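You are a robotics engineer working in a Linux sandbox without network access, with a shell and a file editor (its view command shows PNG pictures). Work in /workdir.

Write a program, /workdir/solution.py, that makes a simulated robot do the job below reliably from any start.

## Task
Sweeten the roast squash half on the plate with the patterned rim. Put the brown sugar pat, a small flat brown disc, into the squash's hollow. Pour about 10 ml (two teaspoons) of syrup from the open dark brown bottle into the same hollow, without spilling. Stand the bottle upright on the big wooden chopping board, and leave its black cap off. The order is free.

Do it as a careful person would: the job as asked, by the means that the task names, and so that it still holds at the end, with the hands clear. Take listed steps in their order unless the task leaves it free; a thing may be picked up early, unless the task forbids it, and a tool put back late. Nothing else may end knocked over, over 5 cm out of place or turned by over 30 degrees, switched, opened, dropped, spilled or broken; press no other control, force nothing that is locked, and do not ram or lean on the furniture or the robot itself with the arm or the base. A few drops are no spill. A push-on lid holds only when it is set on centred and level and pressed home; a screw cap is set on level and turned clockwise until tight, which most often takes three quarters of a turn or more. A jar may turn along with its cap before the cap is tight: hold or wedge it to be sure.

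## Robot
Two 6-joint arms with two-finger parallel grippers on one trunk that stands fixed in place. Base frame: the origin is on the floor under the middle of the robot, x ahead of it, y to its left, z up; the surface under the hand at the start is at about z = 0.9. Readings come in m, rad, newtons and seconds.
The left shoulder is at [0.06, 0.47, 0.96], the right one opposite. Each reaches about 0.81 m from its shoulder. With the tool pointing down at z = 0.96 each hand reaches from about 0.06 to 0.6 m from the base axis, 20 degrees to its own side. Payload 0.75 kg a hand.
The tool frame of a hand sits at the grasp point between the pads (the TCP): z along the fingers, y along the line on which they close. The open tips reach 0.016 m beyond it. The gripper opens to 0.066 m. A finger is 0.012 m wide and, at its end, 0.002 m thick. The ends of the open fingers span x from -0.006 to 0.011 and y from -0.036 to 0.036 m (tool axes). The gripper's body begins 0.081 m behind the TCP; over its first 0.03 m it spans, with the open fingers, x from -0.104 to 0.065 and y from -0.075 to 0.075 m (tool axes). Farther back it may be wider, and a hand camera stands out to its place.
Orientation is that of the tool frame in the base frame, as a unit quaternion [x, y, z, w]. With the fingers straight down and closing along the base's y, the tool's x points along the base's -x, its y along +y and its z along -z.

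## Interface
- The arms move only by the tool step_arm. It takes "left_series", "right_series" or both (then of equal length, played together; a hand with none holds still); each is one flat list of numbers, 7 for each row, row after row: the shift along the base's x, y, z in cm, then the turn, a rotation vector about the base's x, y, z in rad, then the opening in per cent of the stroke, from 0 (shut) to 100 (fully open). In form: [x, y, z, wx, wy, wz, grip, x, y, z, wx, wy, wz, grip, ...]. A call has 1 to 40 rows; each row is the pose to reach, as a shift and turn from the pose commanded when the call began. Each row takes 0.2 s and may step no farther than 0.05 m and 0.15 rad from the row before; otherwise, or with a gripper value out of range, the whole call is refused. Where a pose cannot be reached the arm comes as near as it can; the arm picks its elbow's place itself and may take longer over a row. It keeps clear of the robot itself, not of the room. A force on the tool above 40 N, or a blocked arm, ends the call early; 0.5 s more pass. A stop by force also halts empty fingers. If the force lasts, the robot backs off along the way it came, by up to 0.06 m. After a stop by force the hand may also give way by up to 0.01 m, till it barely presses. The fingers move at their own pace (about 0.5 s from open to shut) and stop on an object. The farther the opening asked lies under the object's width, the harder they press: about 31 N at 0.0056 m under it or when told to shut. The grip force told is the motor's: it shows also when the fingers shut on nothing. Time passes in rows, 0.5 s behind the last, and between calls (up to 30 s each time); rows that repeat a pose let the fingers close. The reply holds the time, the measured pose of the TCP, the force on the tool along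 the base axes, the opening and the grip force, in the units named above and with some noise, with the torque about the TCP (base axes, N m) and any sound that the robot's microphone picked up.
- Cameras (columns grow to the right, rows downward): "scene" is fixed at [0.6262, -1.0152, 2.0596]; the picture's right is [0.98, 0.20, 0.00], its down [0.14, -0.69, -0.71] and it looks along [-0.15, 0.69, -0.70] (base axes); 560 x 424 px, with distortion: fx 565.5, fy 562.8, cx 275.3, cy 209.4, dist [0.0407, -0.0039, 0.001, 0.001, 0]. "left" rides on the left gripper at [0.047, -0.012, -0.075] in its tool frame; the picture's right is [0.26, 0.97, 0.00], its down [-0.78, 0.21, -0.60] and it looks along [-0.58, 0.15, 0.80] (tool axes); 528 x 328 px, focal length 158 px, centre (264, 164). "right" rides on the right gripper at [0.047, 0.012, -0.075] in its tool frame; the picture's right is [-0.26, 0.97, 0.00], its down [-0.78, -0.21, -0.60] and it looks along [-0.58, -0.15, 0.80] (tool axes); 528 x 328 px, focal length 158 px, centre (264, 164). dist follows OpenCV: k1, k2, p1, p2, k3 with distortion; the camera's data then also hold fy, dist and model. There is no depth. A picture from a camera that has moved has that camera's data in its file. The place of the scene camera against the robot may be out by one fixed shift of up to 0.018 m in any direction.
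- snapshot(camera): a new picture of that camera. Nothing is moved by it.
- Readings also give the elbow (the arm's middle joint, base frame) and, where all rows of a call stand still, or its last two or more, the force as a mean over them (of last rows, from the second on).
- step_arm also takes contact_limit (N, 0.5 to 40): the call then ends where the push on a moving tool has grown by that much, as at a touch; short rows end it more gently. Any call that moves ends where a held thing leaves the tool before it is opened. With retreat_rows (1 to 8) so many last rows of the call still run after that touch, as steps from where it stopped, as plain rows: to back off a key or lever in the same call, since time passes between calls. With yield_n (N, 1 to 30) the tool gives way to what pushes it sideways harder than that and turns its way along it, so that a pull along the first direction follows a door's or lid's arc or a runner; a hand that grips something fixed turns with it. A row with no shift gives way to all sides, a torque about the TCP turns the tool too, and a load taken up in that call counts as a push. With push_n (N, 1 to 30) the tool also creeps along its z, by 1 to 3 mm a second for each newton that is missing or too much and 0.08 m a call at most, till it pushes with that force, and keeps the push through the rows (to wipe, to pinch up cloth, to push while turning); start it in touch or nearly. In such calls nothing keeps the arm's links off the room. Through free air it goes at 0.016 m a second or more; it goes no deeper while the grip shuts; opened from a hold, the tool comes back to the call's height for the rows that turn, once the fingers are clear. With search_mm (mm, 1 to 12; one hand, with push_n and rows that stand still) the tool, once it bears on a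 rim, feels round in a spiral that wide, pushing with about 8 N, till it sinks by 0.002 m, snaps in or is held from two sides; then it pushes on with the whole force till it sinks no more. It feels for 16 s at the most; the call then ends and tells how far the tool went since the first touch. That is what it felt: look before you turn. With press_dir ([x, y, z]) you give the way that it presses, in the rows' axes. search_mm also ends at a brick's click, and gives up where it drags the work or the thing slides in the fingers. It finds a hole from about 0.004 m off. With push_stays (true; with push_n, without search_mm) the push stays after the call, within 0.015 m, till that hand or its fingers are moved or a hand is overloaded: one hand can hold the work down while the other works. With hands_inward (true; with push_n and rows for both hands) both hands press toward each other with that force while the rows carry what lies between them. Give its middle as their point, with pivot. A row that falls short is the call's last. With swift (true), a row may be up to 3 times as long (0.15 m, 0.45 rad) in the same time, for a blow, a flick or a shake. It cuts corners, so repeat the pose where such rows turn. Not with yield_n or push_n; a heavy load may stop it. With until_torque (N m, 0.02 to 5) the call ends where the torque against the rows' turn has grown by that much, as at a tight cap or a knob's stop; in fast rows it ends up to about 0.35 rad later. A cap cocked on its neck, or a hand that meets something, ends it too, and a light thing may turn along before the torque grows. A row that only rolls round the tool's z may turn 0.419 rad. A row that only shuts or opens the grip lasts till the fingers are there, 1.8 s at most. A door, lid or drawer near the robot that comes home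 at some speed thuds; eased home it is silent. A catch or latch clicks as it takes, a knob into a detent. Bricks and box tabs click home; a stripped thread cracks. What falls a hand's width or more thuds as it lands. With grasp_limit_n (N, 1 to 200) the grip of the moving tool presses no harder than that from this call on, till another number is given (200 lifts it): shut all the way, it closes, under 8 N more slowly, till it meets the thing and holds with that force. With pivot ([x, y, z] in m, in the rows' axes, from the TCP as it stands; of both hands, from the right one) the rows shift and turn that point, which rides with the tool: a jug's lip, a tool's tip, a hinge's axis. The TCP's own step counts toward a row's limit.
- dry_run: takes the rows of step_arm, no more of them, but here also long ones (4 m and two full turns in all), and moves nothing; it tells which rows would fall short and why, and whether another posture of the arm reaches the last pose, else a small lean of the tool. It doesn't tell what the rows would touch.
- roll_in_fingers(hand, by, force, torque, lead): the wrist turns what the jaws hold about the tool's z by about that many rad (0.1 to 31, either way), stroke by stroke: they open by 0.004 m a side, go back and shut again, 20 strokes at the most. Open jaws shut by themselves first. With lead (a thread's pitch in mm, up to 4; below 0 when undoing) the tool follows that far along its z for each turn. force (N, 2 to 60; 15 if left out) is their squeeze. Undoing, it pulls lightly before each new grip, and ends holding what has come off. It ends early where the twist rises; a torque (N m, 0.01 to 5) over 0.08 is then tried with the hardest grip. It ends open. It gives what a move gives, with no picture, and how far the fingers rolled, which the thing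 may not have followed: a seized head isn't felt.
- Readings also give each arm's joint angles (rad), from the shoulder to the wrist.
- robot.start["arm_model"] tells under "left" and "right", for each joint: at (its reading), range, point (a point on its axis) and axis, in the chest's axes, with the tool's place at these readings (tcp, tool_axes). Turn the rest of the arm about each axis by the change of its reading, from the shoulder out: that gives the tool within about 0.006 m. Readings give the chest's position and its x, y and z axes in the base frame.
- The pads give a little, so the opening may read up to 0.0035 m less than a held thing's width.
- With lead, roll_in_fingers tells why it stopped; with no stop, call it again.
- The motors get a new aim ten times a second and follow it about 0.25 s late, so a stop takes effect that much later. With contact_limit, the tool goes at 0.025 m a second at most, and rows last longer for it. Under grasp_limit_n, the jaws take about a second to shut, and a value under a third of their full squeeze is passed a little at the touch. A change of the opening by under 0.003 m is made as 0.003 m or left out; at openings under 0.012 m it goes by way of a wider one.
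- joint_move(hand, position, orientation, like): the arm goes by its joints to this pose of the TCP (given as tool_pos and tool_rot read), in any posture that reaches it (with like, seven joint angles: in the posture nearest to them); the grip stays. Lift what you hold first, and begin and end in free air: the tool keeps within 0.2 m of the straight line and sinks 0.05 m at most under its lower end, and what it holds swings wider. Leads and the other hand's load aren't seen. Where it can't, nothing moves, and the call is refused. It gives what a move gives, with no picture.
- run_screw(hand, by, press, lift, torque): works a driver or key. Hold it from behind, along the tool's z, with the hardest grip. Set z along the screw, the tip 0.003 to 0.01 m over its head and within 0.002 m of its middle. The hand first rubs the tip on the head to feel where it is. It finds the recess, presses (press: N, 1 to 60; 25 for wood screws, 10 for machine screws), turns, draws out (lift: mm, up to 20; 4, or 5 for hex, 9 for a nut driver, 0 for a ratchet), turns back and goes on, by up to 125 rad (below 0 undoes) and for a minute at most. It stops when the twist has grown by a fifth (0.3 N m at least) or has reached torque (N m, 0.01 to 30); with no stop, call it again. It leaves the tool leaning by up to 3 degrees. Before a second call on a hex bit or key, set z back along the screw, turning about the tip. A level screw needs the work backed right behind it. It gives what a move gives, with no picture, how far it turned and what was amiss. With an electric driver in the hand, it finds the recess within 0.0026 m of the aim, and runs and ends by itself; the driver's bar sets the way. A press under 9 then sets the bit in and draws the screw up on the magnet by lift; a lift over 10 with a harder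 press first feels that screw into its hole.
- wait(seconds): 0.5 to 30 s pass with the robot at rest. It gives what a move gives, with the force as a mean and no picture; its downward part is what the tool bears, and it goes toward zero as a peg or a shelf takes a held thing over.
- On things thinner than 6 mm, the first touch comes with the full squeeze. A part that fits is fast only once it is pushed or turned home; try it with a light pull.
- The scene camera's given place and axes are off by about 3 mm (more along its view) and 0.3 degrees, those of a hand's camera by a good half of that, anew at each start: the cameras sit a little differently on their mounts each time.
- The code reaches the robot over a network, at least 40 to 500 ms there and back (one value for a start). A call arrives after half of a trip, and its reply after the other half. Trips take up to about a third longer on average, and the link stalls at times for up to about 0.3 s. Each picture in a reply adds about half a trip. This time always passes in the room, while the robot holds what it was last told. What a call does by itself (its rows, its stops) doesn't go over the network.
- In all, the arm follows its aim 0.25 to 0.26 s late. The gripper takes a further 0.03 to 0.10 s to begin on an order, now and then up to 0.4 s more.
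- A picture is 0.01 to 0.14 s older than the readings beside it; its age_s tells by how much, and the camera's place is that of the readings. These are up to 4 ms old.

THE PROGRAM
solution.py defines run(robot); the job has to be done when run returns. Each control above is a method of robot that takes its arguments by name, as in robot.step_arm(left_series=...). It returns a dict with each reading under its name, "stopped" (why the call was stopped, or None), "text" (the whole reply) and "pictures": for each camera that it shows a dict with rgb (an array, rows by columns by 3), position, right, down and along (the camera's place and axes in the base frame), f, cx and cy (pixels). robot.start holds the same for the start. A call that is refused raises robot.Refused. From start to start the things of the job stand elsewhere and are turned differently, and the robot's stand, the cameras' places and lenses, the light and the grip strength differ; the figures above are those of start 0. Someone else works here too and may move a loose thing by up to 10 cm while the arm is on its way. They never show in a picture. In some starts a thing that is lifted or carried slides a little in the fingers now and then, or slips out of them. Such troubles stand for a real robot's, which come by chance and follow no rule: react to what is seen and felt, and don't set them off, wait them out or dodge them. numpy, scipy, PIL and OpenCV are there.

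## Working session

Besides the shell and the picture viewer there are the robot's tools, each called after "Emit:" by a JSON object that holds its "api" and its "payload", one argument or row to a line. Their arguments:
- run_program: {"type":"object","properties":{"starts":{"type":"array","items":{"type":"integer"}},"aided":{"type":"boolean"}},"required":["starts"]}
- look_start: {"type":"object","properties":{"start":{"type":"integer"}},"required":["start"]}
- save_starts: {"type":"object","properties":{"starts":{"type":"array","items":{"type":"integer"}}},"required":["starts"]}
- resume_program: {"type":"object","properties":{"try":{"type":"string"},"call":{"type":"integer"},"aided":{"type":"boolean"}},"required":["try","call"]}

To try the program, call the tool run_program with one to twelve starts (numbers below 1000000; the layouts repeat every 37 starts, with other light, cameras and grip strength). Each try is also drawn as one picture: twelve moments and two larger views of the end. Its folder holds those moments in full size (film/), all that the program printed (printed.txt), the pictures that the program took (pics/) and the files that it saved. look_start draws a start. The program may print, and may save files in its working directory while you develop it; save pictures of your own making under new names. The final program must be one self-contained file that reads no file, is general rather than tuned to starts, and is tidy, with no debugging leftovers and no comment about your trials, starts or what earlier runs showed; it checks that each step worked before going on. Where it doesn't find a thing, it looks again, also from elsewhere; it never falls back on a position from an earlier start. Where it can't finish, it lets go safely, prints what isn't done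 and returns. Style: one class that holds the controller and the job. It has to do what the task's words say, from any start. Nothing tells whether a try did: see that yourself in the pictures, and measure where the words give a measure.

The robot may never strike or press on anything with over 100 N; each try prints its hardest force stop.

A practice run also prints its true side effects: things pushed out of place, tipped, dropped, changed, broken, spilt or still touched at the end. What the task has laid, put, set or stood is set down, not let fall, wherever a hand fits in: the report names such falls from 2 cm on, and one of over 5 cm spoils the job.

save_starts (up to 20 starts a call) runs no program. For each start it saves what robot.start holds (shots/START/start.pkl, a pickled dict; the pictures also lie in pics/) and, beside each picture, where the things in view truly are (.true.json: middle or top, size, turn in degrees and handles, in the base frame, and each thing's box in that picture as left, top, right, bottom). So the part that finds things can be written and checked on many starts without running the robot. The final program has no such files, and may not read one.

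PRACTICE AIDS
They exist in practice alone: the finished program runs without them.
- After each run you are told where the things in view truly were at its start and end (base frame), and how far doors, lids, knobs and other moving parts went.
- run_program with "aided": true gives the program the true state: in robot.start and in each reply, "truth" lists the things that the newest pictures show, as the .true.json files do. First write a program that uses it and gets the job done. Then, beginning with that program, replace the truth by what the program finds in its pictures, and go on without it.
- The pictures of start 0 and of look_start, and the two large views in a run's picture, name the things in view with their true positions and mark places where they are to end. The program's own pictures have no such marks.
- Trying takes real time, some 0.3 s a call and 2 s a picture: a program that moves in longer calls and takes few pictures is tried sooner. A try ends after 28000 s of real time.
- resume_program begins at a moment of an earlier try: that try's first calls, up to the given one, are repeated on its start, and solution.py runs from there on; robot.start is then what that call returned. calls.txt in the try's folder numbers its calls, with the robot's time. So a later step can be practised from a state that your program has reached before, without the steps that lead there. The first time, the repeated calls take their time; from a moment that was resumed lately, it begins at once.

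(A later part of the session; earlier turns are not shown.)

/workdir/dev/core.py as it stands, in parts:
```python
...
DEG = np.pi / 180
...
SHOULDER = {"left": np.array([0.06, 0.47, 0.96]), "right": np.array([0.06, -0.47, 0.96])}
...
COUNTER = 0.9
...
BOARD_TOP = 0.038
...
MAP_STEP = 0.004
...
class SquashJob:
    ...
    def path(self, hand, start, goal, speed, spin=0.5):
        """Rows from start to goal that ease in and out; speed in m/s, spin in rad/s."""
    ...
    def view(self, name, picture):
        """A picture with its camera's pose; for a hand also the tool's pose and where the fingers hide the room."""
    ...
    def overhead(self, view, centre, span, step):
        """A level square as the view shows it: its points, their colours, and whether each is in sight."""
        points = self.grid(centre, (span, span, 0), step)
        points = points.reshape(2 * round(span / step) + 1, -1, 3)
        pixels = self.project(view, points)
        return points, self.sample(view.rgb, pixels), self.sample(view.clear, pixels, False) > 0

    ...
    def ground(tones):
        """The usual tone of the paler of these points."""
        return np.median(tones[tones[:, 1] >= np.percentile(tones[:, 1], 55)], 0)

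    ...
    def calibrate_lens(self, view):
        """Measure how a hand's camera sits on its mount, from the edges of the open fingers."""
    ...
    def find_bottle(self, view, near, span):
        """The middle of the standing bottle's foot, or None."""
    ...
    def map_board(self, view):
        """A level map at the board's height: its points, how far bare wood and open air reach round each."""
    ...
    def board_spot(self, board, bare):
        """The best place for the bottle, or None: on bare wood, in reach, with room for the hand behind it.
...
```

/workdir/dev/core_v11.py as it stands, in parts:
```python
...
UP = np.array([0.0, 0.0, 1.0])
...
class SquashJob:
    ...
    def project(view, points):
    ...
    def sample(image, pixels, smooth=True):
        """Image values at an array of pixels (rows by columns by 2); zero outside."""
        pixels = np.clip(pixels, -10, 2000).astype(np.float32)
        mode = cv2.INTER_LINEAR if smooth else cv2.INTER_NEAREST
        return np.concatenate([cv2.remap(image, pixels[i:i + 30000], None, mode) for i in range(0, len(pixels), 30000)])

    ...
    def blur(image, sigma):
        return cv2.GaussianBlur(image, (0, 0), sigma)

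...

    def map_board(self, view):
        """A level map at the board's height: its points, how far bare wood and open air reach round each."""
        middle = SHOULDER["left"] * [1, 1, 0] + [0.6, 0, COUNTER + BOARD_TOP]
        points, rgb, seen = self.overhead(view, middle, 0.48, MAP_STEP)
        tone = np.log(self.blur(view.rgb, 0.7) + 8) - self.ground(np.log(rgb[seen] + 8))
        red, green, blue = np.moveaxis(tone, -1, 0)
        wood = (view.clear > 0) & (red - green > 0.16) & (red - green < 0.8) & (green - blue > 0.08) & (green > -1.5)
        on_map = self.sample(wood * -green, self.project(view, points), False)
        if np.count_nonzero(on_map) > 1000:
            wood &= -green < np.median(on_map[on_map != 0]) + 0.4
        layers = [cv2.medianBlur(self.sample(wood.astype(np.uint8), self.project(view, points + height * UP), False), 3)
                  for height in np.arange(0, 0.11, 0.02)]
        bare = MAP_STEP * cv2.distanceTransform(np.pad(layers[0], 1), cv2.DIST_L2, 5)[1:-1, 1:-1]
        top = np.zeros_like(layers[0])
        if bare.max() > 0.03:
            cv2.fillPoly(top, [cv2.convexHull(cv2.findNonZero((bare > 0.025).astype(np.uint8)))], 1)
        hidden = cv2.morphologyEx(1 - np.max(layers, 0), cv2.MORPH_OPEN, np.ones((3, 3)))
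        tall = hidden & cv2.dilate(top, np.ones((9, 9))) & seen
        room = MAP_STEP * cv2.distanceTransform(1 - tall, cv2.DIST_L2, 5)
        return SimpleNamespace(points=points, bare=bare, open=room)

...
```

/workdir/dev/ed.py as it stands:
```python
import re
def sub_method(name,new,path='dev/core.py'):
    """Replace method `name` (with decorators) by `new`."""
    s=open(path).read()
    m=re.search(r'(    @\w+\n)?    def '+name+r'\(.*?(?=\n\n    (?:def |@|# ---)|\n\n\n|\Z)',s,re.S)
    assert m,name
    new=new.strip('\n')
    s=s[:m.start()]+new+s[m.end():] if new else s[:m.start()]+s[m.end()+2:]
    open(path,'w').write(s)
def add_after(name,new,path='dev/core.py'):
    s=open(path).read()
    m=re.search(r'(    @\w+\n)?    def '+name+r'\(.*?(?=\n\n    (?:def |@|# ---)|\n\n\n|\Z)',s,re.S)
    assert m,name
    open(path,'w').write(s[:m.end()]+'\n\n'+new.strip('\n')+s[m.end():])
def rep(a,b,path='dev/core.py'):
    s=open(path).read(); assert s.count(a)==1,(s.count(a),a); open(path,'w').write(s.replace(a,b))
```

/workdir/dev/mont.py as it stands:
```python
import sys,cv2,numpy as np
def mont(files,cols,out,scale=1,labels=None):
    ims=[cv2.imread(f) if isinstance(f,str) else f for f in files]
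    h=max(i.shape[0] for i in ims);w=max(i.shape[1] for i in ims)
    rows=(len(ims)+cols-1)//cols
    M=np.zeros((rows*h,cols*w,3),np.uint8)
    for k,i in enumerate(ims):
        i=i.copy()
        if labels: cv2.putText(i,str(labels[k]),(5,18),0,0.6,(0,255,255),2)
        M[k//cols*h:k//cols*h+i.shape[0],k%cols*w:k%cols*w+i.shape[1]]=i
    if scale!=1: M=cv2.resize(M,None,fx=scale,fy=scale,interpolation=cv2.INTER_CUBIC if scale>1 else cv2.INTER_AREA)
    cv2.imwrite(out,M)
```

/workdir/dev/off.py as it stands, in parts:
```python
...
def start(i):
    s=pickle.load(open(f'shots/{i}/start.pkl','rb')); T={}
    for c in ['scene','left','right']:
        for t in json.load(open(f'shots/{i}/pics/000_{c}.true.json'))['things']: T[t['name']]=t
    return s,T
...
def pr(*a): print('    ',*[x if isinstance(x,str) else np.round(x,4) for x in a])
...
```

View /workdir/dev/m0.png

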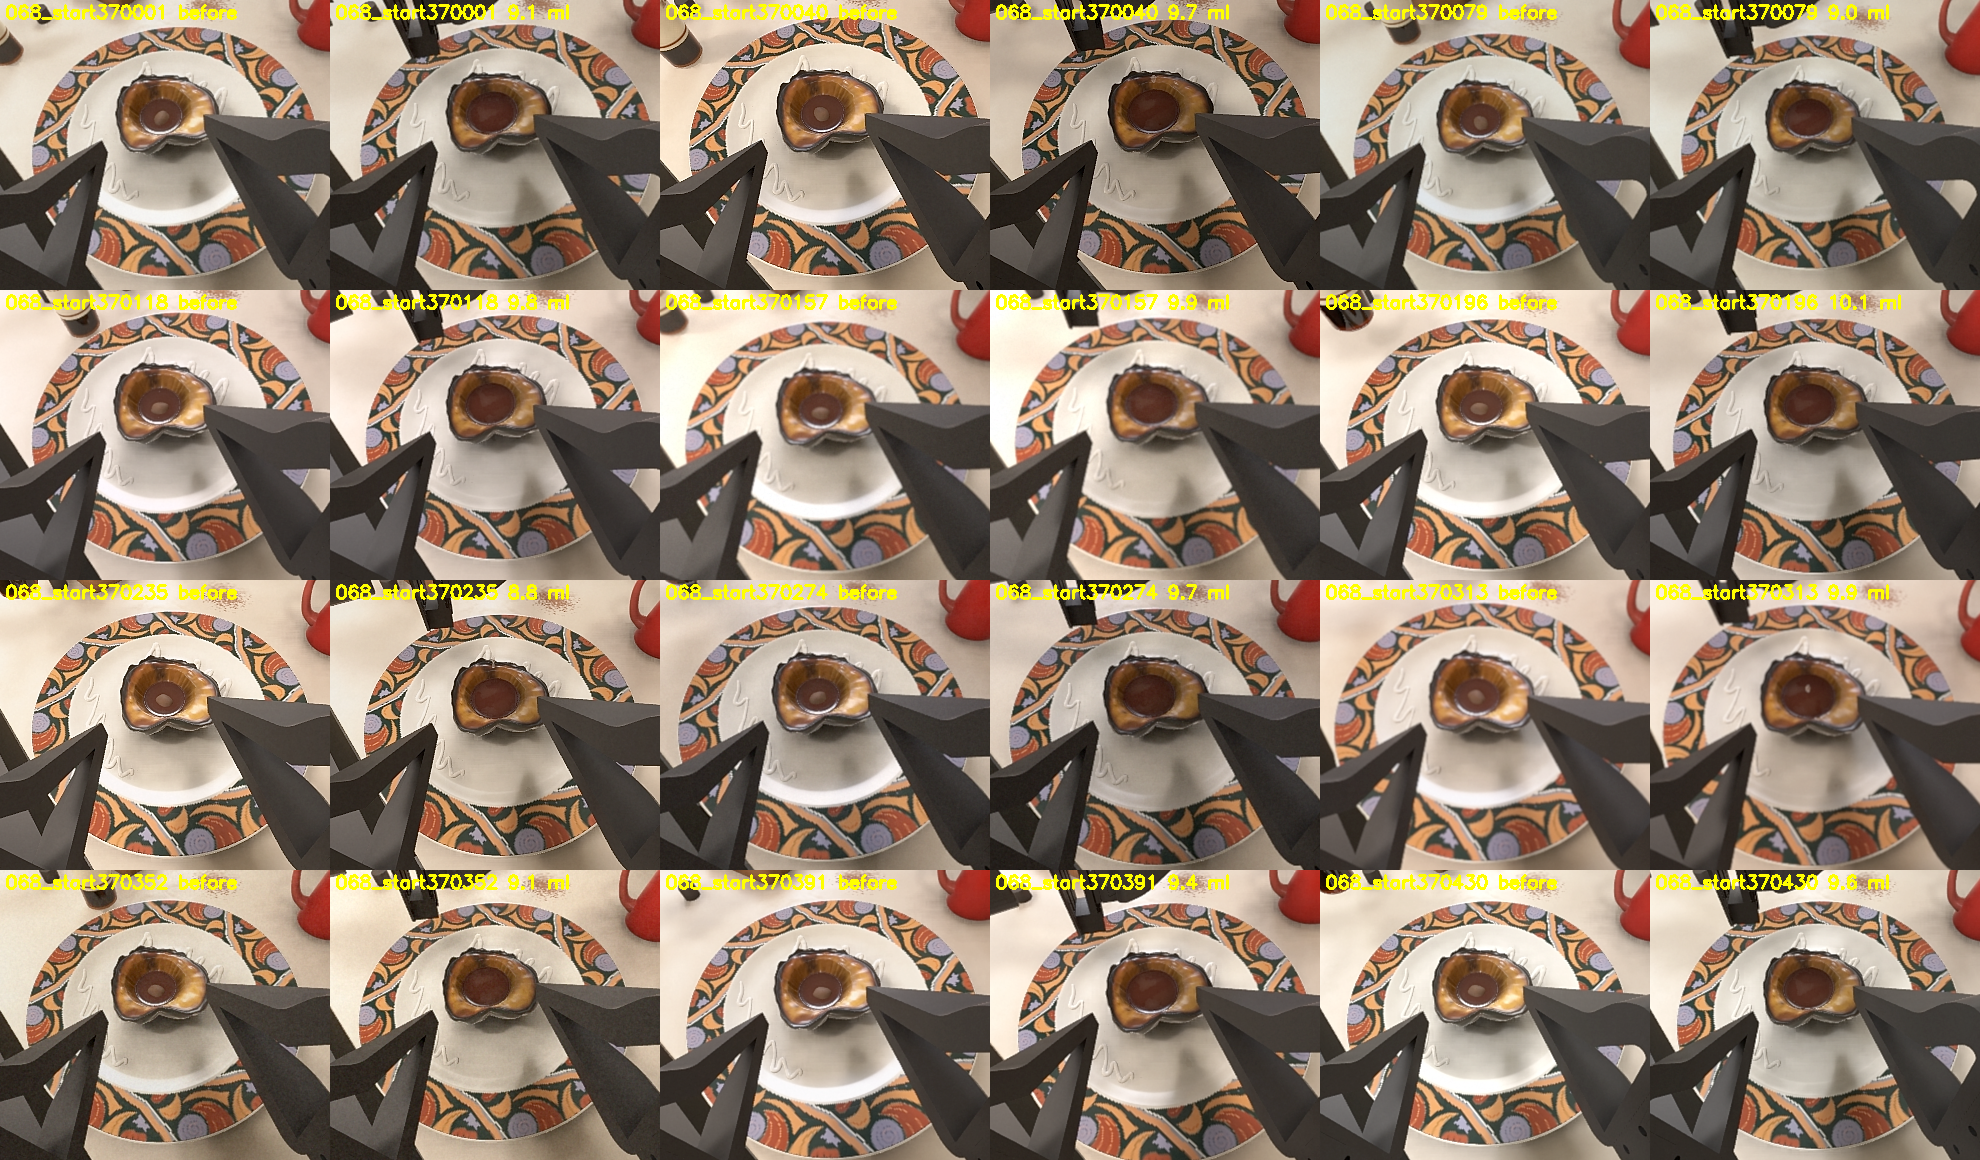

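View /workdir/dev/m1.png

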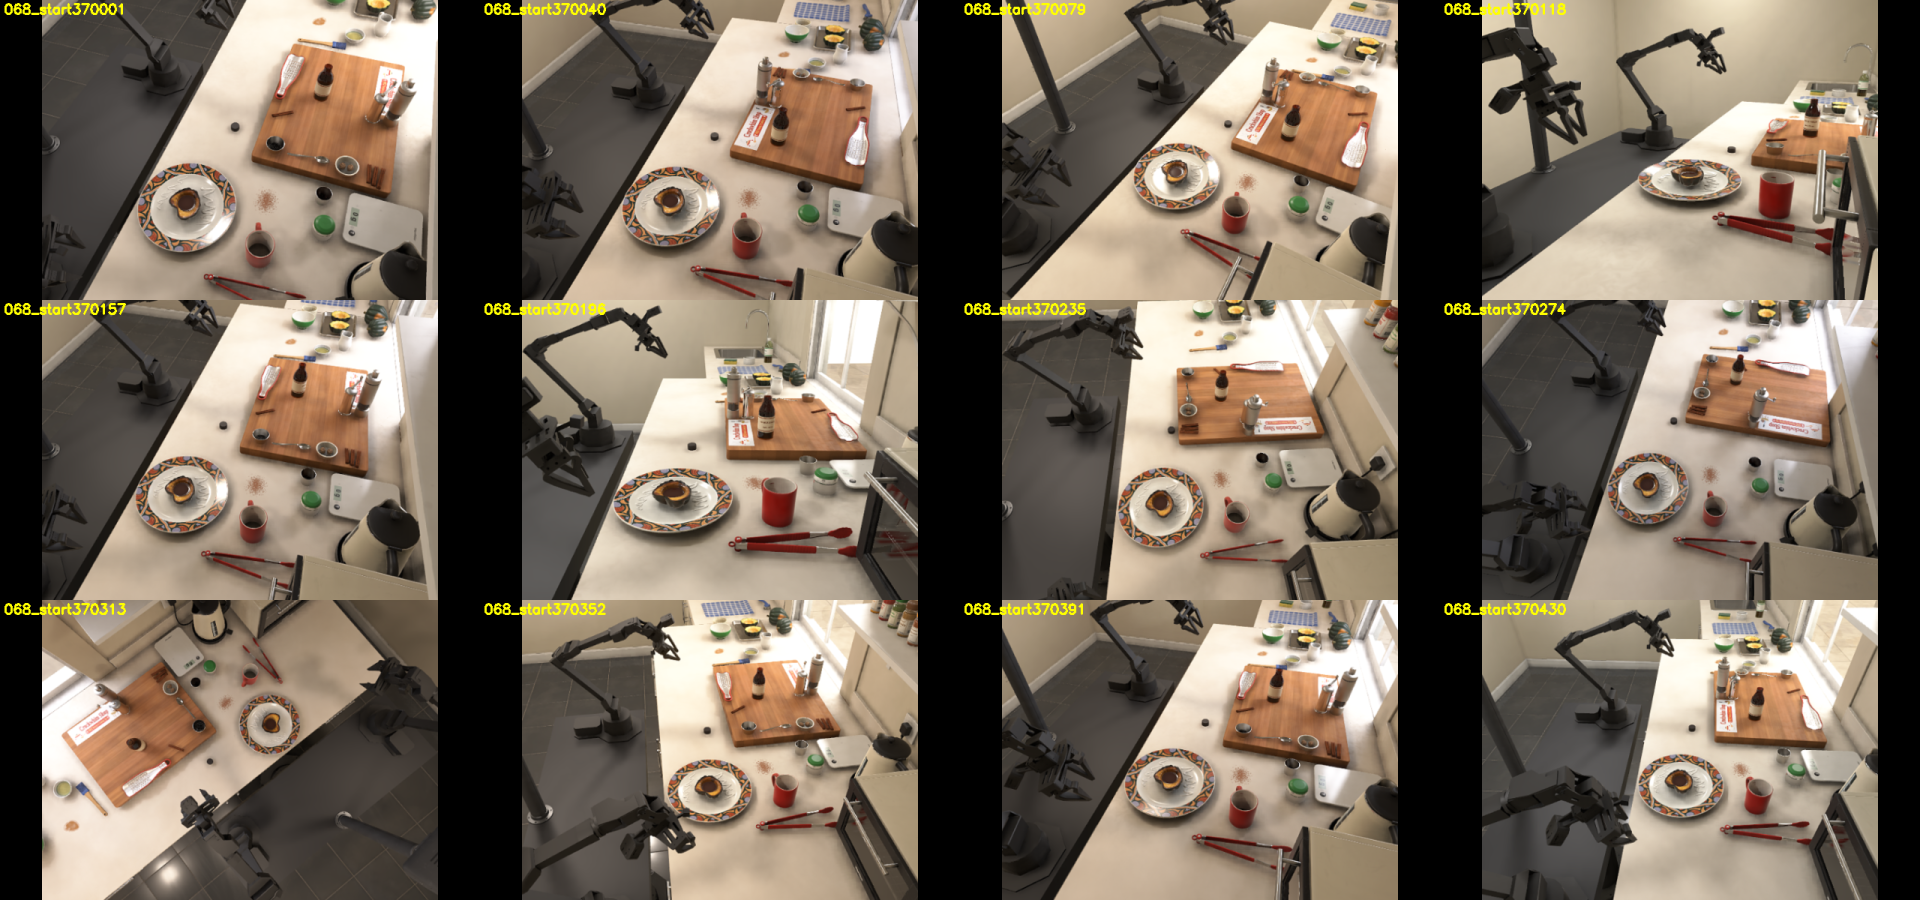

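```bash
cd /workdir; cat > dev/t8.py <<'E'
from off import *
import glob
d='runs/068_start370313'
def pic(p):
    x=json.load(open(p[:-4]+'.json')); x['rgb']=cv2.imread(p)[...,::-1].copy(); return x
P=sorted(glob.glob(d+'/pics/*.png'),key=lambda p:int(os.path.basename(p).split('_')[0]))
J=SquashJob.__new__(SquashJob); J.state={'left_gripper_width':0.066}
J.lens_shift={h:np.zeros(3) for h in SHOULDER}; J.lean={h:np.zeros(3) for h in SHOULDER}
print(J.calibrate_lens(J.view('left',pic(d+'/pics/000_left.png'))),J.lens_shift)
i0=[i for i,p in enumerate(P) if 'left' in p][1]; Q=P[i0:i0+12]
fr=J.fit_round
def spy(*a):
    f=fr(*a); pr('   fit',f.foot,f.axis,f.share,f.hits); return f
J.fit_round=spy
foot=None
for p in Q:
    x=pic(p); print(os.path.basename(p),np.round(x['position'],3),np.round(x['along'],2))
    if 'scene' in p: foot=J.find_bottle(J.view('scene',x),np.array([0.42,0.15,0.9]),0.35); print(' ->',foot); wide=foot is None; go=True
    elif p!=Q[0] and go:
        f=J.find_bottle(J.view('left',x),np.array([0.42,0.15,0.9]) if wide else foot,0.35 if wide else 0.12); print(' ->',f,J.lean['left']/DEG)
        if f is not None: foot=f; wide=False
        elif not wide: go=False
mont([cv2.imread(p) for p in Q],4,'dev/m0.png',labels=[os.path.basename(p) for p in Q],scale=0.9)
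E
python3 dev/t8.py; sed -n 45,85p runs/068_start370313/calls.txt | cut -c1-200
```

```text
True {'left': array([ 0.00045846, -0.00148154,  0.00295578]), 'right': array([0., 0., 0.])}
045_left.png [0.264 0.459 1.214] [ 0.98  0.15 -0.14]
046_scene.png [0.32  0.283 2.27 ] [ 0.07 -0.06 -1.  ]
        fit [ 0.2904 -0.1776  0.9   ] [0.     0.0006 1.    ] 0.439 36
        fit [0.6125 0.2832 0.9   ] [-0.0006 -0.0001  1.    ] 0.7317 60
 -> [0.61254955 0.28316679 0.89999057]
048_left.png [0.389 0.344 1.101] [ 0.96 -0.16 -0.24]
        fit [0.6697 0.2078 0.8973] [ 0.0133 -0.0096  0.9999] 0.2388 16
        fit [0.6885 0.2806 0.9129] [-0.0063  0.0224  0.9997] 0.1829 15
        fit [0.7102 0.193  0.9133] [-0.0029 -0.0098  0.9999] 0.3016 19
        fit [0.6958 0.2248 0.893 ] [-0.0028 -0.0089  1.    ] 0.3049 25
        fit [0.5817 0.2886 0.8864] [-0.0028  0.0152  0.9999] 0.1463 12
 -> None [0. 0. 0.]
062_left.png [0.262 0.458 1.217] [ 0.98  0.16 -0.13]
064_left.png [0.258 0.376 1.219] [ 0.97 -0.23 -0.11]
067_left.png [0.272 0.542 1.218] [ 0.85  0.51 -0.12]
068_scene.png [0.32  0.283 2.27 ] [ 0.07 -0.06 -1.  ]
        fit [0.6126 0.2831 0.9   ] [-0.0007 -0.0001  1.    ] 0.7317 60
 -> [0.61261306 0.28305661 0.89999067]
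071_left.png [0.234 0.335 1.223] [ 0.83 -0.38 -0.4 ]
        fit [0.4947 0.3587 0.909 ] [-0.0034  0.0089  1.    ] 0.1646 13
        fit [0.7345 0.1969 0.897 ] [ 0.0024 -0.0036  1.    ] 0.2317 19
        fit [0.494  0.3511 0.9108] [-0.0072 -0.0056  1.    ] 0.1067 8
        fit [0.5824 0.2706 0.8926] [0.0207 0.0218 0.9995] 0.4923 32
        fit [0.5295 0.3033 0.8874] [0.0034 0.0148 0.9999] 0.1286 9
 -> None [0. 0. 0.]
073_left.png [0.236 0.359 1.101] [ 0.9  -0.35 -0.25]
080_left.png [0.275 0.337 0.978] [ 0.93 -0.36  0.1 ]
084_left.png [0.313 0.306 0.96 ] [ 0.91 -0.37  0.19]
087_left.png [0.322 0.298 0.961] [ 0.91 -0.38  0.17]
45 67.6 s step_arm
46 68.9 s step_arm
47 70.7 s step_arm
48 72.6 s step_arm
49 73.8 s step_arm
50 74.7 s step_arm
51 74.9 s snapshot
52 77.1 s step_arm
53 77.2 s snapshot
54 80.7 s step_arm
55 80.8 s snapshot
56 81.2 s snapshot
57 86.8 s step_arm
58 87.0 s snapshot
59 89.9 s step_arm
60 90.0 s snapshot
61 92.3 s step_arm
62 93.1 s step_arm
63 94.0 s step_arm
64 94.8 s step_arm
65 95.7 s step_arm
66 95.8 s snapshot
67 98.6 s step_arm
68 99.5 s step_arm
69 99.6 s snapshot
70 100.9 s step_arm
71 101.8 s step_arm
72 101.9 s snapshot
73 103.3 s step_arm
74 104.2 s step_arm
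75 104.3 s snapshot
76 106.5 s step_arm
77 108.4 s step_arm
78 109.2 s step_arm
79 109.4 s snapshot
80 115.2 s step_arm
81 116.1 s step_arm
82 116.2 s snapshot
83 118.6 s step_arm
84 122.9 s step_arm
85 123.7 s step_arm
```

View /workdir/dev/m0.png

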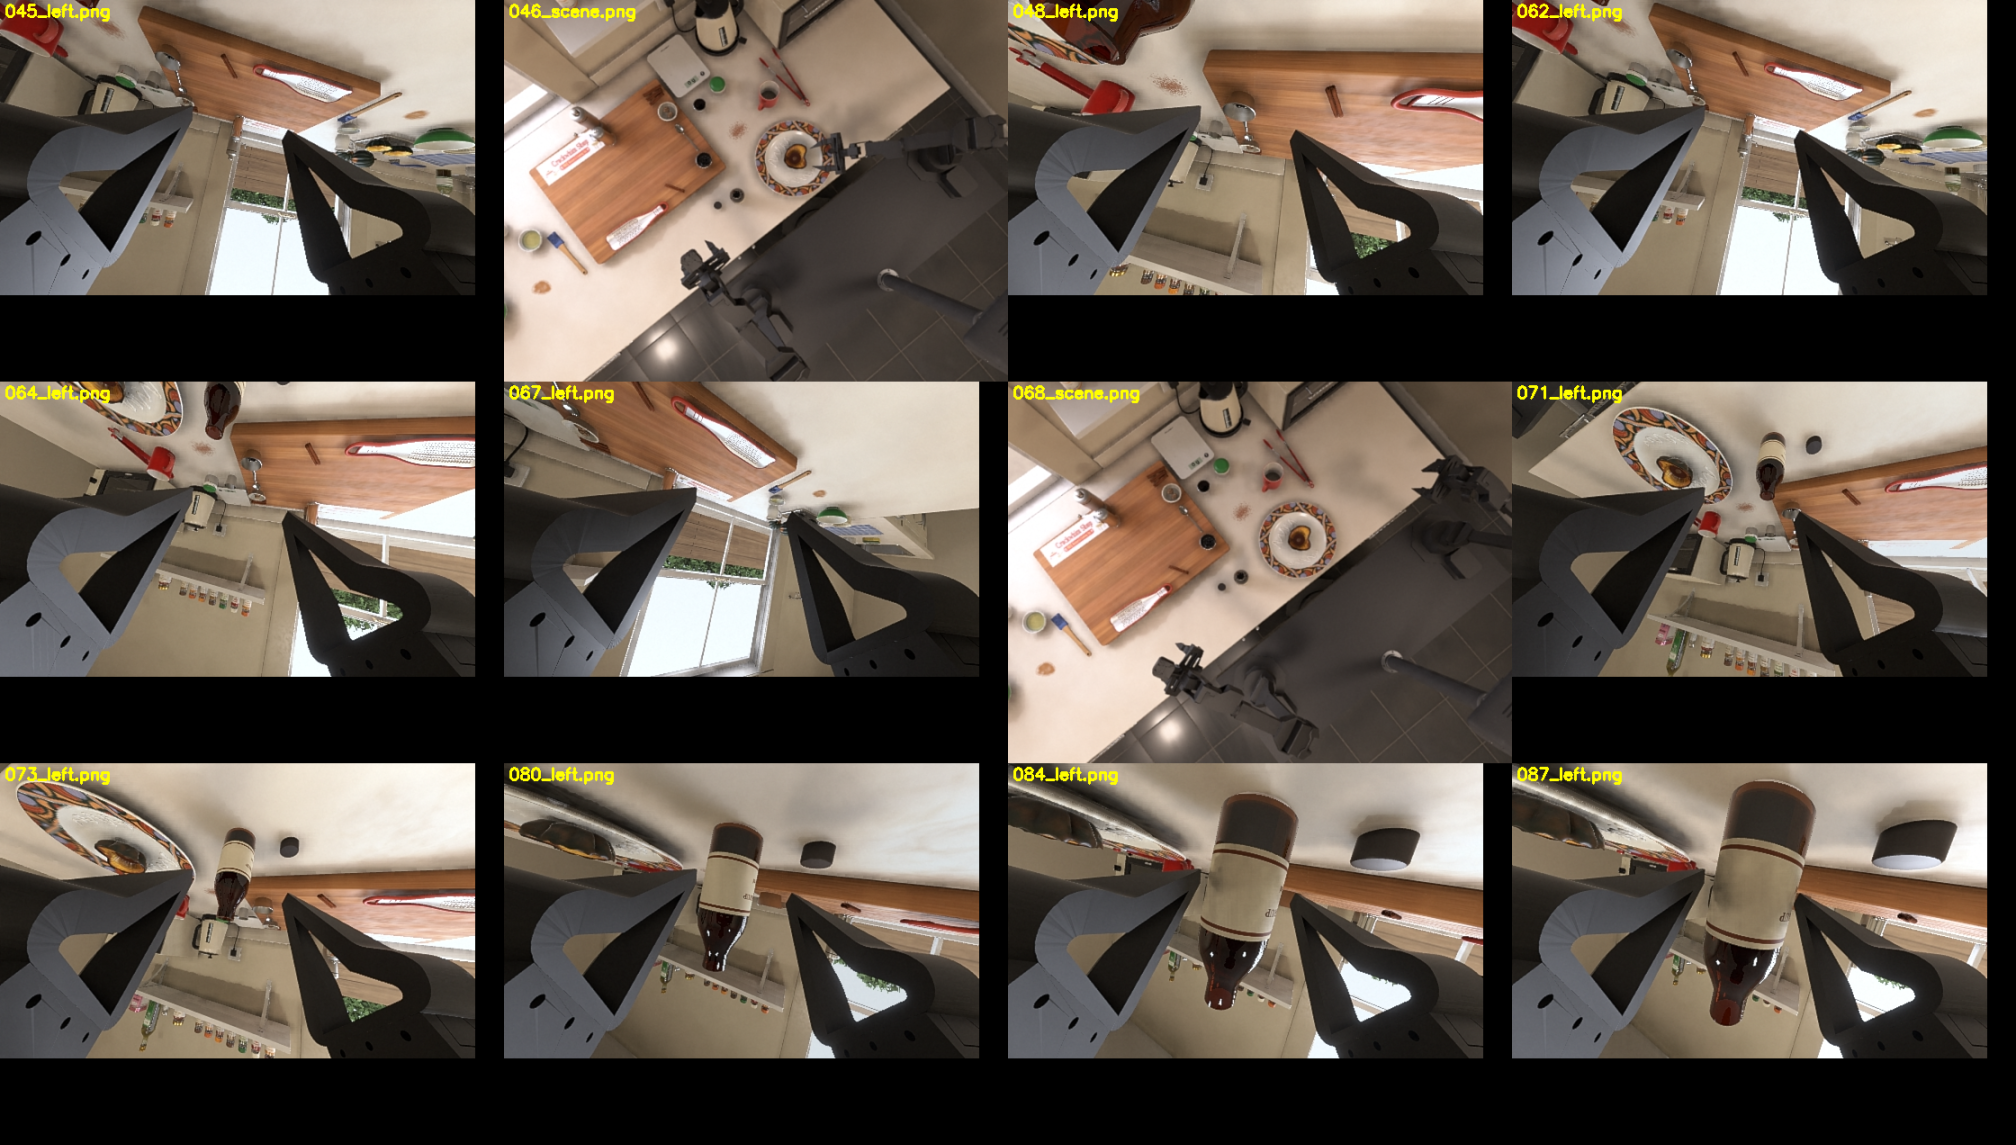

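```bash
cd /workdir; cat > dev/t9.py <<'E'
from off import *
import glob
def pic(p):
    x=json.load(open(p[:-4]+'.json')); x['rgb']=cv2.imread(p)[...,::-1].copy(); return x
def mk(d):
    J=SquashJob.__new__(SquashJob); J.state={'left_gripper_width':0.066}
    J.lens_shift={h:np.zeros(3) for h in SHOULDER}; J.lean={h:np.zeros(3) for h in SHOULDER}
    J.calibrate_lens(J.view('left',pic(d+'/pics/000_left.png'))); return J
def show(J,v):
    B=J.map_board(v); sp=J.board_spot(B,B.bare)
    middle = SHOULDER["left"] * [1, 1, 0] + [0.6, 0, COUNTER + BOARD_TOP]
    P,rgb,seen=J.overhead(v,middle,0.48,MAP_STEP)
    im=(rgb*(0.5+0.5*seen[...,None])).astype(np.uint8)[...,::-1].copy()
    im2=im.copy(); im2[B.bare>0]=(0.5*im2[B.bare>0]+[0,127,0]).astype(np.uint8); im2[B.bare>0.04]=(0,255,0); im2[B.open==0]=(0,0,255)
    if sp is not None:
        c=((sp-P[0,0])[:2]/MAP_STEP).astype(int); cv2.circle(im2,(int(c[0]),int(c[1])),7,(255,0,0),2)
    return im,im2,sp
if __name__=='__main__':
    d='runs/068_start370313'; J=mk(d); J.note=lambda *a:pr(*a)
    ims=[]
    for n in ('045_left','062_left','064_left','067_left','068_scene'):
        a,b,sp=show(J,J.view(n.split('_')[1],pic(f'{d}/pics/{n}.png'))); print(n,sp); ims.append((a,b))
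    mont([a for a,b in ims]+[b for a,b in ims],5,'dev/m0.png',scale=1.6)
E
python3 dev/t9.py
```

```text
     boardspot [0.708 0.434 0.938] 0.048 0.1462 0.649
045_left [0.708 0.434 0.938]
     boardspot [0.56  0.83  0.938] 0.0144 0.2492 0.6161
062_left None
     boardspot [0.552 0.062 0.938] 0.0128 0.2131 0.6392
064_left None
     boardspot [0.736 0.558 0.938] 0.108 0.2399 0.6817
067_left [0.736 0.558 0.938]
     boardspot [0.728 0.398 0.938] 0.1095 0.1009 0.6719
068_scene [0.728 0.398 0.938]
```

View /workdir/dev/m0.png

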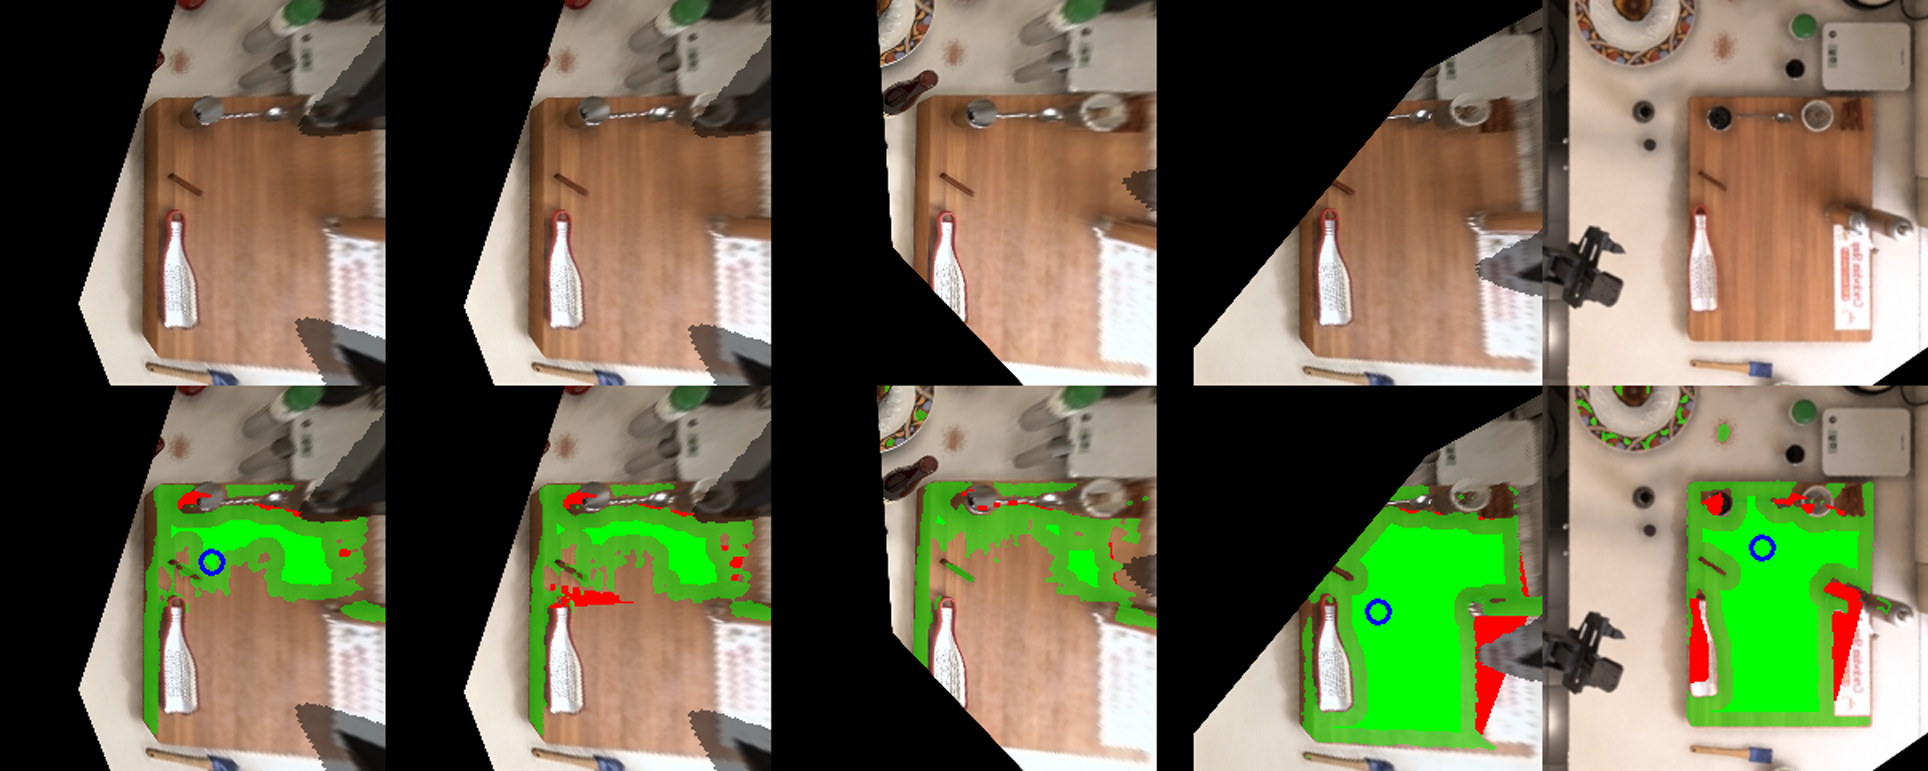

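```bash
cd /workdir; cat > dev/t10.py <<'E'
from t9 import *
S=[]
for d in sorted(glob.glob('runs/06[0-478]_*'))+sorted(glob.glob('runs/05[3-8]_*')):
    P=sorted(glob.glob(d+'/pics/*.png'),key=lambda p:int(os.path.basename(p).split('_')[0]))
    Ls=[p for p in P if 'left' in p]
    if len(Ls)<3 or not os.path.exists(d+'/pics/000_left.png'): continue
    J=mk(d)
    sv=[p for p in Ls[1:] if abs(json.load(open(p[:-4]+'.json'))['position'][2]-1.215)<0.02 and abs(json.load(open(p[:-4]+'.json'))['along'][2]+0.13)<0.08]
    sc=[p for p in P if 'scene' in p]
    if not sv: continue
    st=int(d.split('start')[1])
    for p in sv[:3]: S.append((d[5:]+'/'+os.path.basename(p)[:3],st,J.view('left',pic(p))))
    S.append((d[5:]+'/scene',st,J.view('scene',pic(sc[-1]))))
for _,_,v in S: v.rgb=v.rgb.astype(np.uint8)
pickle.dump(S,open('dev/surv.pkl','wb')); print(len(S))
s,T=start(17); print(T['butcher block board'])
E
python3 dev/t10.py; cat > dev/t11.py <<'E'
from t9 import *
S=pickle.load(open('dev/surv.pkl','rb')); J=SquashJob.__new__(SquashJob)
middle = SHOULDER["left"] * [1, 1, 0] + [0.6, 0, COUNTER + BOARD_TOP]
R=[]
for n,st,v in S:
    v.rgb=v.rgb.astype(np.float32)
    b=start(st%37)[1]['butcher block board']; P,rgb,seen=J.overhead(v,middle,0.48,MAP_STEP)
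    t=np.log(rgb+8); inner=seen&(np.linalg.norm(P[...,:2]-b['centre'][:2],axis=-1)<0.1)
    if inner.sum()<300: print(n,'few'); continue
    g=J.ground(t[seen]); w=t[inner]
    T=t[seen]; T=T[T[:,1]>np.percentile(T[:,1],30)]; c=T[:,0]-T[:,1]; g2=np.median(T[c<=np.percentile(c,30)],0)
    rg=w[:,0]-w[:,1]; gb=w[:,1]-w[:,2]
    R.append((n,g[0]-g[1],g[1]-g[2],g[1],g2[0]-g2[1],g2[1]-g2[2],g2[1],np.percentile(rg,25),np.median(rg),np.percentile(gb,25),np.median(w[:,1])))
for kind in (False,True):
    Q=[r for r in R if ('scene' in r[0])==kind]; Q.sort(key=lambda r:r[7]-r[1]); print('scene' if kind else 'survey',len(Q))
    for r in Q[:10]+Q[-2:]: print('%-24s old rg %.2f gb %.2f g %.2f | new rg %.2f gb %.2f g %.2f | wood rg25 %.2f rg50 %.2f gb25 %.2f g %.2f'%r)
    A=np.array([r[1:] for r in Q]); print(np.percentile(A,[0,10,50,90,100],axis=0).round(2))
E
python3 dev/t11.py
```

```text
221
{'name': 'butcher block board', 'centre': [0.774, 0.533, 0.919], 'size': [0.61, 0.456, 0.038], 'yaw': -90.0, 'tilt': 0, 'foot_top_z': [0.9, 0.938], 'box': [402, 167, 467, 219]}
survey 114
054_start79/097          old rg 0.19 gb 0.10 g 4.91 | new rg 0.06 gb 0.05 g 5.23 | wood rg25 0.14 rg50 0.34 gb25 0.13 g 4.56
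057_start79/049          old rg 0.18 gb 0.10 g 5.05 | new rg 0.06 gb 0.05 g 5.37 | wood rg25 0.14 rg50 0.34 gb25 0.13 g 4.70
060_start116/053         old rg 0.18 gb 0.12 g 5.12 | new rg 0.06 gb 0.09 g 5.42 | wood rg25 0.15 rg50 0.34 gb25 0.17 g 4.74
064_start1004/051        old rg 0.15 gb 0.12 g 5.20 | new rg 0.04 gb 0.08 g 5.51 | wood rg25 0.13 rg50 0.33 gb25 0.17 g 4.83
057_start80/047          old rg 0.08 gb 0.05 g 5.26 | new rg 0.01 gb 0.05 g 5.46 | wood rg25 0.07 rg50 0.25 gb25 0.12 g 4.83
068_start370430/051      old rg 0.20 gb 0.10 g 5.10 | new rg 0.03 gb 0.07 g 5.39 | wood rg25 0.19 rg50 0.33 gb25 0.16 g 4.78
055_start80/046          old rg 0.06 gb 0.05 g 5.25 | new rg 0.01 gb 0.05 g 5.44 | wood rg25 0.07 rg50 0.26 gb25 0.11 g 4.80
068_start370079/050      old rg 0.16 gb 0.13 g 5.07 | new rg 0.08 gb 0.11 g 5.36 | wood rg25 0.17 rg50 0.38 gb25 0.19 g 4.66
062_start23/052          old rg 0.18 gb 0.08 g 5.10 | new rg 0.04 gb 0.03 g 5.42 | wood rg25 0.20 rg50 0.32 gb25 0.13 g 4.75
058_start117/048         old rg 0.11 gb 0.11 g 4.99 | new rg 0.05 gb 0.12 g 5.16 | wood rg25 0.14 rg50 0.32 gb25 0.19 g 4.54
056_start87/063          old rg 0.00 gb 0.09 g 5.57 | new rg 0.00 gb 0.02 g 5.57 | wood rg25 0.36 rg50 0.37 gb25 0.36 g 4.96
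068_start370352/056      old rg 0.00 gb 0.06 g 5.57 | new rg 0.00 gb 0.01 g 5.57 | wood rg25 0.37 rg50 0.40 gb25 0.35 g 5.08
[[-0.05 -0.01  4.91 -0.07 -0.03  5.16  0.07  0.23  0.11  4.52]
 [ 0.01  0.03  5.15 -0.    0.    5.33  0.14  0.3   0.15  4.63]
 [ 0.07  0.07  5.32  0.04  0.05  5.43  0.33  0.35  0.29  4.75]
 [ 0.16  0.12  5.44  0.07  0.09  5.53  0.39  0.41  0.37  4.88]
 [ 0.23  0.16  5.57  0.21  0.13  5.57  0.51  0.53  0.43  5.09]]
scene 107
055_start81/scene        old rg 0.01 gb 0.06 g 5.56 | new rg 0.00 gb 0.01 g 5.57 | wood rg25 0.08 rg50 0.15 gb25 0.13 g 4.99
061_start126/scene       old rg 0.05 gb 0.10 g 5.52 | new rg 0.01 gb 0.08 g 5.56 | wood rg25 0.14 rg50 0.21 gb25 0.17 g 4.99
064_start1019/scene      old rg 0.05 gb 0.07 g 5.32 | new rg 0.03 gb 0.07 g 5.39 | wood rg25 0.17 rg50 0.33 gb25 0.20 g 4.76
057_start89/scene        old rg 0.03 gb 0.06 g 5.54 | new rg 0.00 gb 0.04 g 5.57 | wood rg25 0.17 rg50 0.33 gb25 0.16 g 4.98
068_start370274/scene    old rg 0.04 gb 0.04 g 5.47 | new rg 0.03 gb 0.03 g 5.51 | wood rg25 0.21 rg50 0.32 gb25 0.16 g 4.90
064_start1014/scene      old rg 0.00 gb 0.01 g 5.57 | new rg 0.00 gb 0.00 g 5.57 | wood rg25 0.17 rg50 0.30 gb25 0.16 g 5.07
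062_start20/scene        old rg 0.07 gb 0.07 g 5.39 | new rg 0.02 gb 0.05 g 5.47 | wood rg25 0.28 rg50 0.35 gb25 0.23 g 4.88
053_start48/scene        old rg 0.10 gb 0.09 g 5.40 | new rg 0.04 gb 0.06 g 5.53 | wood rg25 0.32 rg50 0.34 gb25 0.25 g 4.95
058_start122/scene       old rg 0.07 gb 0.08 g 5.44 | new rg 0.04 gb 0.05 g 5.52 | wood rg25 0.31 rg50 0.32 gb25 0.26 g 4.99
053_start52/scene        old rg 0.09 gb 0.10 g 5.43 | new rg 0.05 gb 0.08 g 5.49 | wood rg25 0.33 rg50 0.34 gb25 0.30 g 4.97
056_start87/scene        old rg 0.00 gb 0.08 g 5.57 | new rg 0.00 gb 0.00 g 5.57 | wood rg25 0.36 rg50 0.37 gb25 0.38 g 4.99
068_start370001/scene    old rg 0.00 gb 0.04 g 5.57 | new rg 0.00 gb 0.01 g 5.57 | wood rg25 0.38 rg50 0.39 gb25 0.39 g 5.01
[[-0.01  0.    5.32 -0.04  0.    5.39  0.08  0.15  0.13  4.73]
 [ 0.    0.02  5.39 -0.    0.    5.46  0.28  0.3   0.26  4.82]
 [ 0.04  0.07  5.48  0.01  0.04  5.54  0.34  0.35  0.35  4.94]
 [ 0.08  0.11  5.57  0.05  0.08  5.57  0.38  0.39  0.4   5.05]
 [ 0.1   0.15  5.57  0.08  0.12  5.57  0.41  0.43  0.44  5.25]]
```

```bash
cd /workdir; python3 - <<'E'
import sys; sys.path.insert(0,'dev')
from ed import *
rep('''    def map_board(self, view):
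        """A level map at the board's height: its points, how far bare wood and open air reach round each."""
        middle = SHOULDER["left"] * [1, 1, 0] + [0.6, 0, COUNTER + BOARD_TOP]
        points, rgb, seen = self.overhead(view, middle, 0.48, MAP_STEP)
        tone = np.log(self.blur(view.rgb, 0.7) + 8) - self.ground(np.log(rgb[seen] + 8))
        red, green, blue = np.moveaxis(tone, -1, 0)
        wood = (view.clear > 0) & (red - green > 0.16) & (red - green < 0.8) & (green - blue > 0.08) & (green > -1.5)
        on_map = self.sample(wood * -green, self.project(view, points), False)
        if np.count_nonzero(on_map) > 1000:
            wood &= -green < np.median(on_map[on_map != 0]) + 0.4
        layers =''','''    def wood_mask(self, view, colours):
        """Where the picture shows bare wood, judged by the palest and by the brown of these colours round the board."""
        tones = np.log(colours + 8)
        bright = tones[tones[:, 1] >= np.percentile(tones[:, 1], 30)]
        redness = bright @ [1, -1, 0]
        white = np.median(bright[redness <= np.percentile(redness, 30)], 0)
        brown = tones[(tones - white) @ [1, -1, 0] > 0.16]
        if len(brown) < 1000:
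            return np.zeros_like(view.clear)
        usual = np.median(brown, 0) - white
        red, green, blue = np.moveaxis(np.log(self.blur(view.rgb, 0.7) + 8) - white, -1, 0)
        return view.clear & ((red - green > (usual[0] - usual[1]) / 2) & (red - green < 0.8)
                             & (green - blue > 0.06) & (green > usual[1] - 0.4))

    def map_board(self, view):
        """A level map at the board's height: its points, how far bare wood and open air reach round each."""
        middle = SHOULDER["left"] * [1, 1, 0] + [0.6, 0, COUNTER + BOARD_TOP]
        points, rgb, seen = self.overhead(view, middle, 0.48, MAP_STEP)
        wood = self.wood_mask(view, rgb[seen])
        layers =''')
rep('''        layers = [cv2.medianBlur(self.sample(wood.astype(np.uint8), self.project(view, points + height * UP), False), 3)
''','''        layers = [cv2.medianBlur(self.sample(wood, self.project(view, points + height * UP), False), 3)
''')
E
cat > dev/t12.py <<'E'
from t9 import *
import core_v11
S=pickle.load(open('dev/surv.pkl','rb')); J=SquashJob.__new__(SquashJob); O=core_v11.SquashJob.__new__(core_v11.SquashJob)
notes=[]; J.note=O.note=lambda *a:notes.append(a)
out=[]
for n,st,v in S:
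    v.rgb=v.rgb.astype(np.float32)
    _,bo,so=show(O,v); no=notes[-1]; a,bn,sn=show(J,v); nn=notes[-1]
    ao=(bo==(0,255,0)).all(-1).sum(); an=(bn==(0,255,0)).all(-1).sum()
    d=9 if (so is None)!=(sn is None) else 0 if so is None else np.linalg.norm(so-sn)
    out.append((n,d,ao,an,bo,bn,so,sn,no[2:],nn[2:]))
pickle.dump(out,open('dev/cmp.pkl','wb'))
for kind in (False,True):
    Q=[o for o in out if ('scene' in o[0])==kind]
    print('scene' if kind else 'survey',len(Q),'none old/new',sum(o[6] is None for o in Q),sum(o[7] is None for o in Q),'area ratio',np.percentile([o[3]/max(o[2],1) for o in Q],[0,5,25,50,75,95,100]).round(2))
    if not kind:
        for o in Q:
            if o[1]>0.03: print(o[0],o[2],o[3],o[6],o[7],np.round(o[8],3),np.round(o[9],3))
E
python3 dev/t12.py
```

```text
survey 114 none old/new 2 0 area ratio [ 0.86  1.    1.01  1.02  1.04  2.58 24.  ]
060_start154/047 5982 6299 [0.7   0.586 0.938] [0.58  0.614 0.938] [0.105 0.101 0.65 ] [0.052 0.147 0.54 ]
062_start24/063 6485 6576 [0.604 0.338 0.938] [0.668 0.342 0.938] [0.092 0.145 0.56 ] [0.134 0.147 0.621]
064_start1023/059 6364 6394 [0.636 0.346 0.938] [0.664 0.33  0.938] [0.122 0.145 0.589] [0.128 0.148 0.62 ]
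067_start35/059 5675 5724 [0.612 0.382 0.938] [0.672 0.374 0.938] [0.111 0.142 0.559] [0.126 0.148 0.619]
068_start370313/045 1631 9285 [0.708 0.434 0.938] [0.74  0.554 0.938] [0.048 0.146 0.649] [0.104 0.261 0.685]
068_start370313/062 1262 9456 None [0.736 0.57  0.938] [0.014 0.249 0.616] [0.1   0.262 0.683]
068_start370313/064 380 9121 None [0.74  0.554 0.938] [0.013 0.213 0.639] [0.104 0.257 0.685]
068_start370430/051 375 4522 [0.68  0.398 0.938] [0.724 0.342 0.938] [0.04  0.145 0.624] [0.1   0.145 0.676]
053_start54/058 4018 8558 [0.74  0.398 0.938] [0.74  0.55  0.938] [0.093 0.128 0.684] [0.101 0.249 0.685]
054_start79/097 1826 4978 [0.692 0.33  0.938] [0.668 0.306 0.938] [0.096 0.15  0.647] [0.076 0.146 0.63 ]
055_start82/051 4271 4756 [0.724 0.362 0.938] [0.672 0.49  0.938] [0.11  0.145 0.673] [0.102 0.145 0.612]
057_start79/049 2000 4991 [0.696 0.334 0.938] [0.668 0.306 0.938] [0.1   0.146 0.65 ] [0.078 0.145 0.63 ]
057_start80/047 3631 5929 [0.728 0.21  0.938] [0.704 0.59  0.938] [0.04  0.146 0.717] [0.104 0.101 0.655]
057_start88/050 3471 6730 [0.72  0.398 0.938] [0.72  0.534 0.938] [0.107 0.147 0.664] [0.11  0.186 0.663]
scene 107 none old/new 16 10 area ratio [0.92 0.99 1.01 1.02 1.04 1.07 1.4 ]
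```

```bash
cd /workdir; python3 - <<'E'
import sys; sys.path.insert(0,'dev')
from off import *
out=pickle.load(open('dev/cmp.pkl','rb'))
Q=[o for o in out if 'scene' not in o[0] and (o[1]>0.05 or o[3]<0.97*o[2])]
ims=[];lab=[]
for o in Q: ims+=[o[4],o[5]]; lab+=[o[0][4:]+' old','new']
mont(ims,6,'dev/m0.png',labels=lab,scale=1.25); print(len(Q))
E
```

```text
12
```

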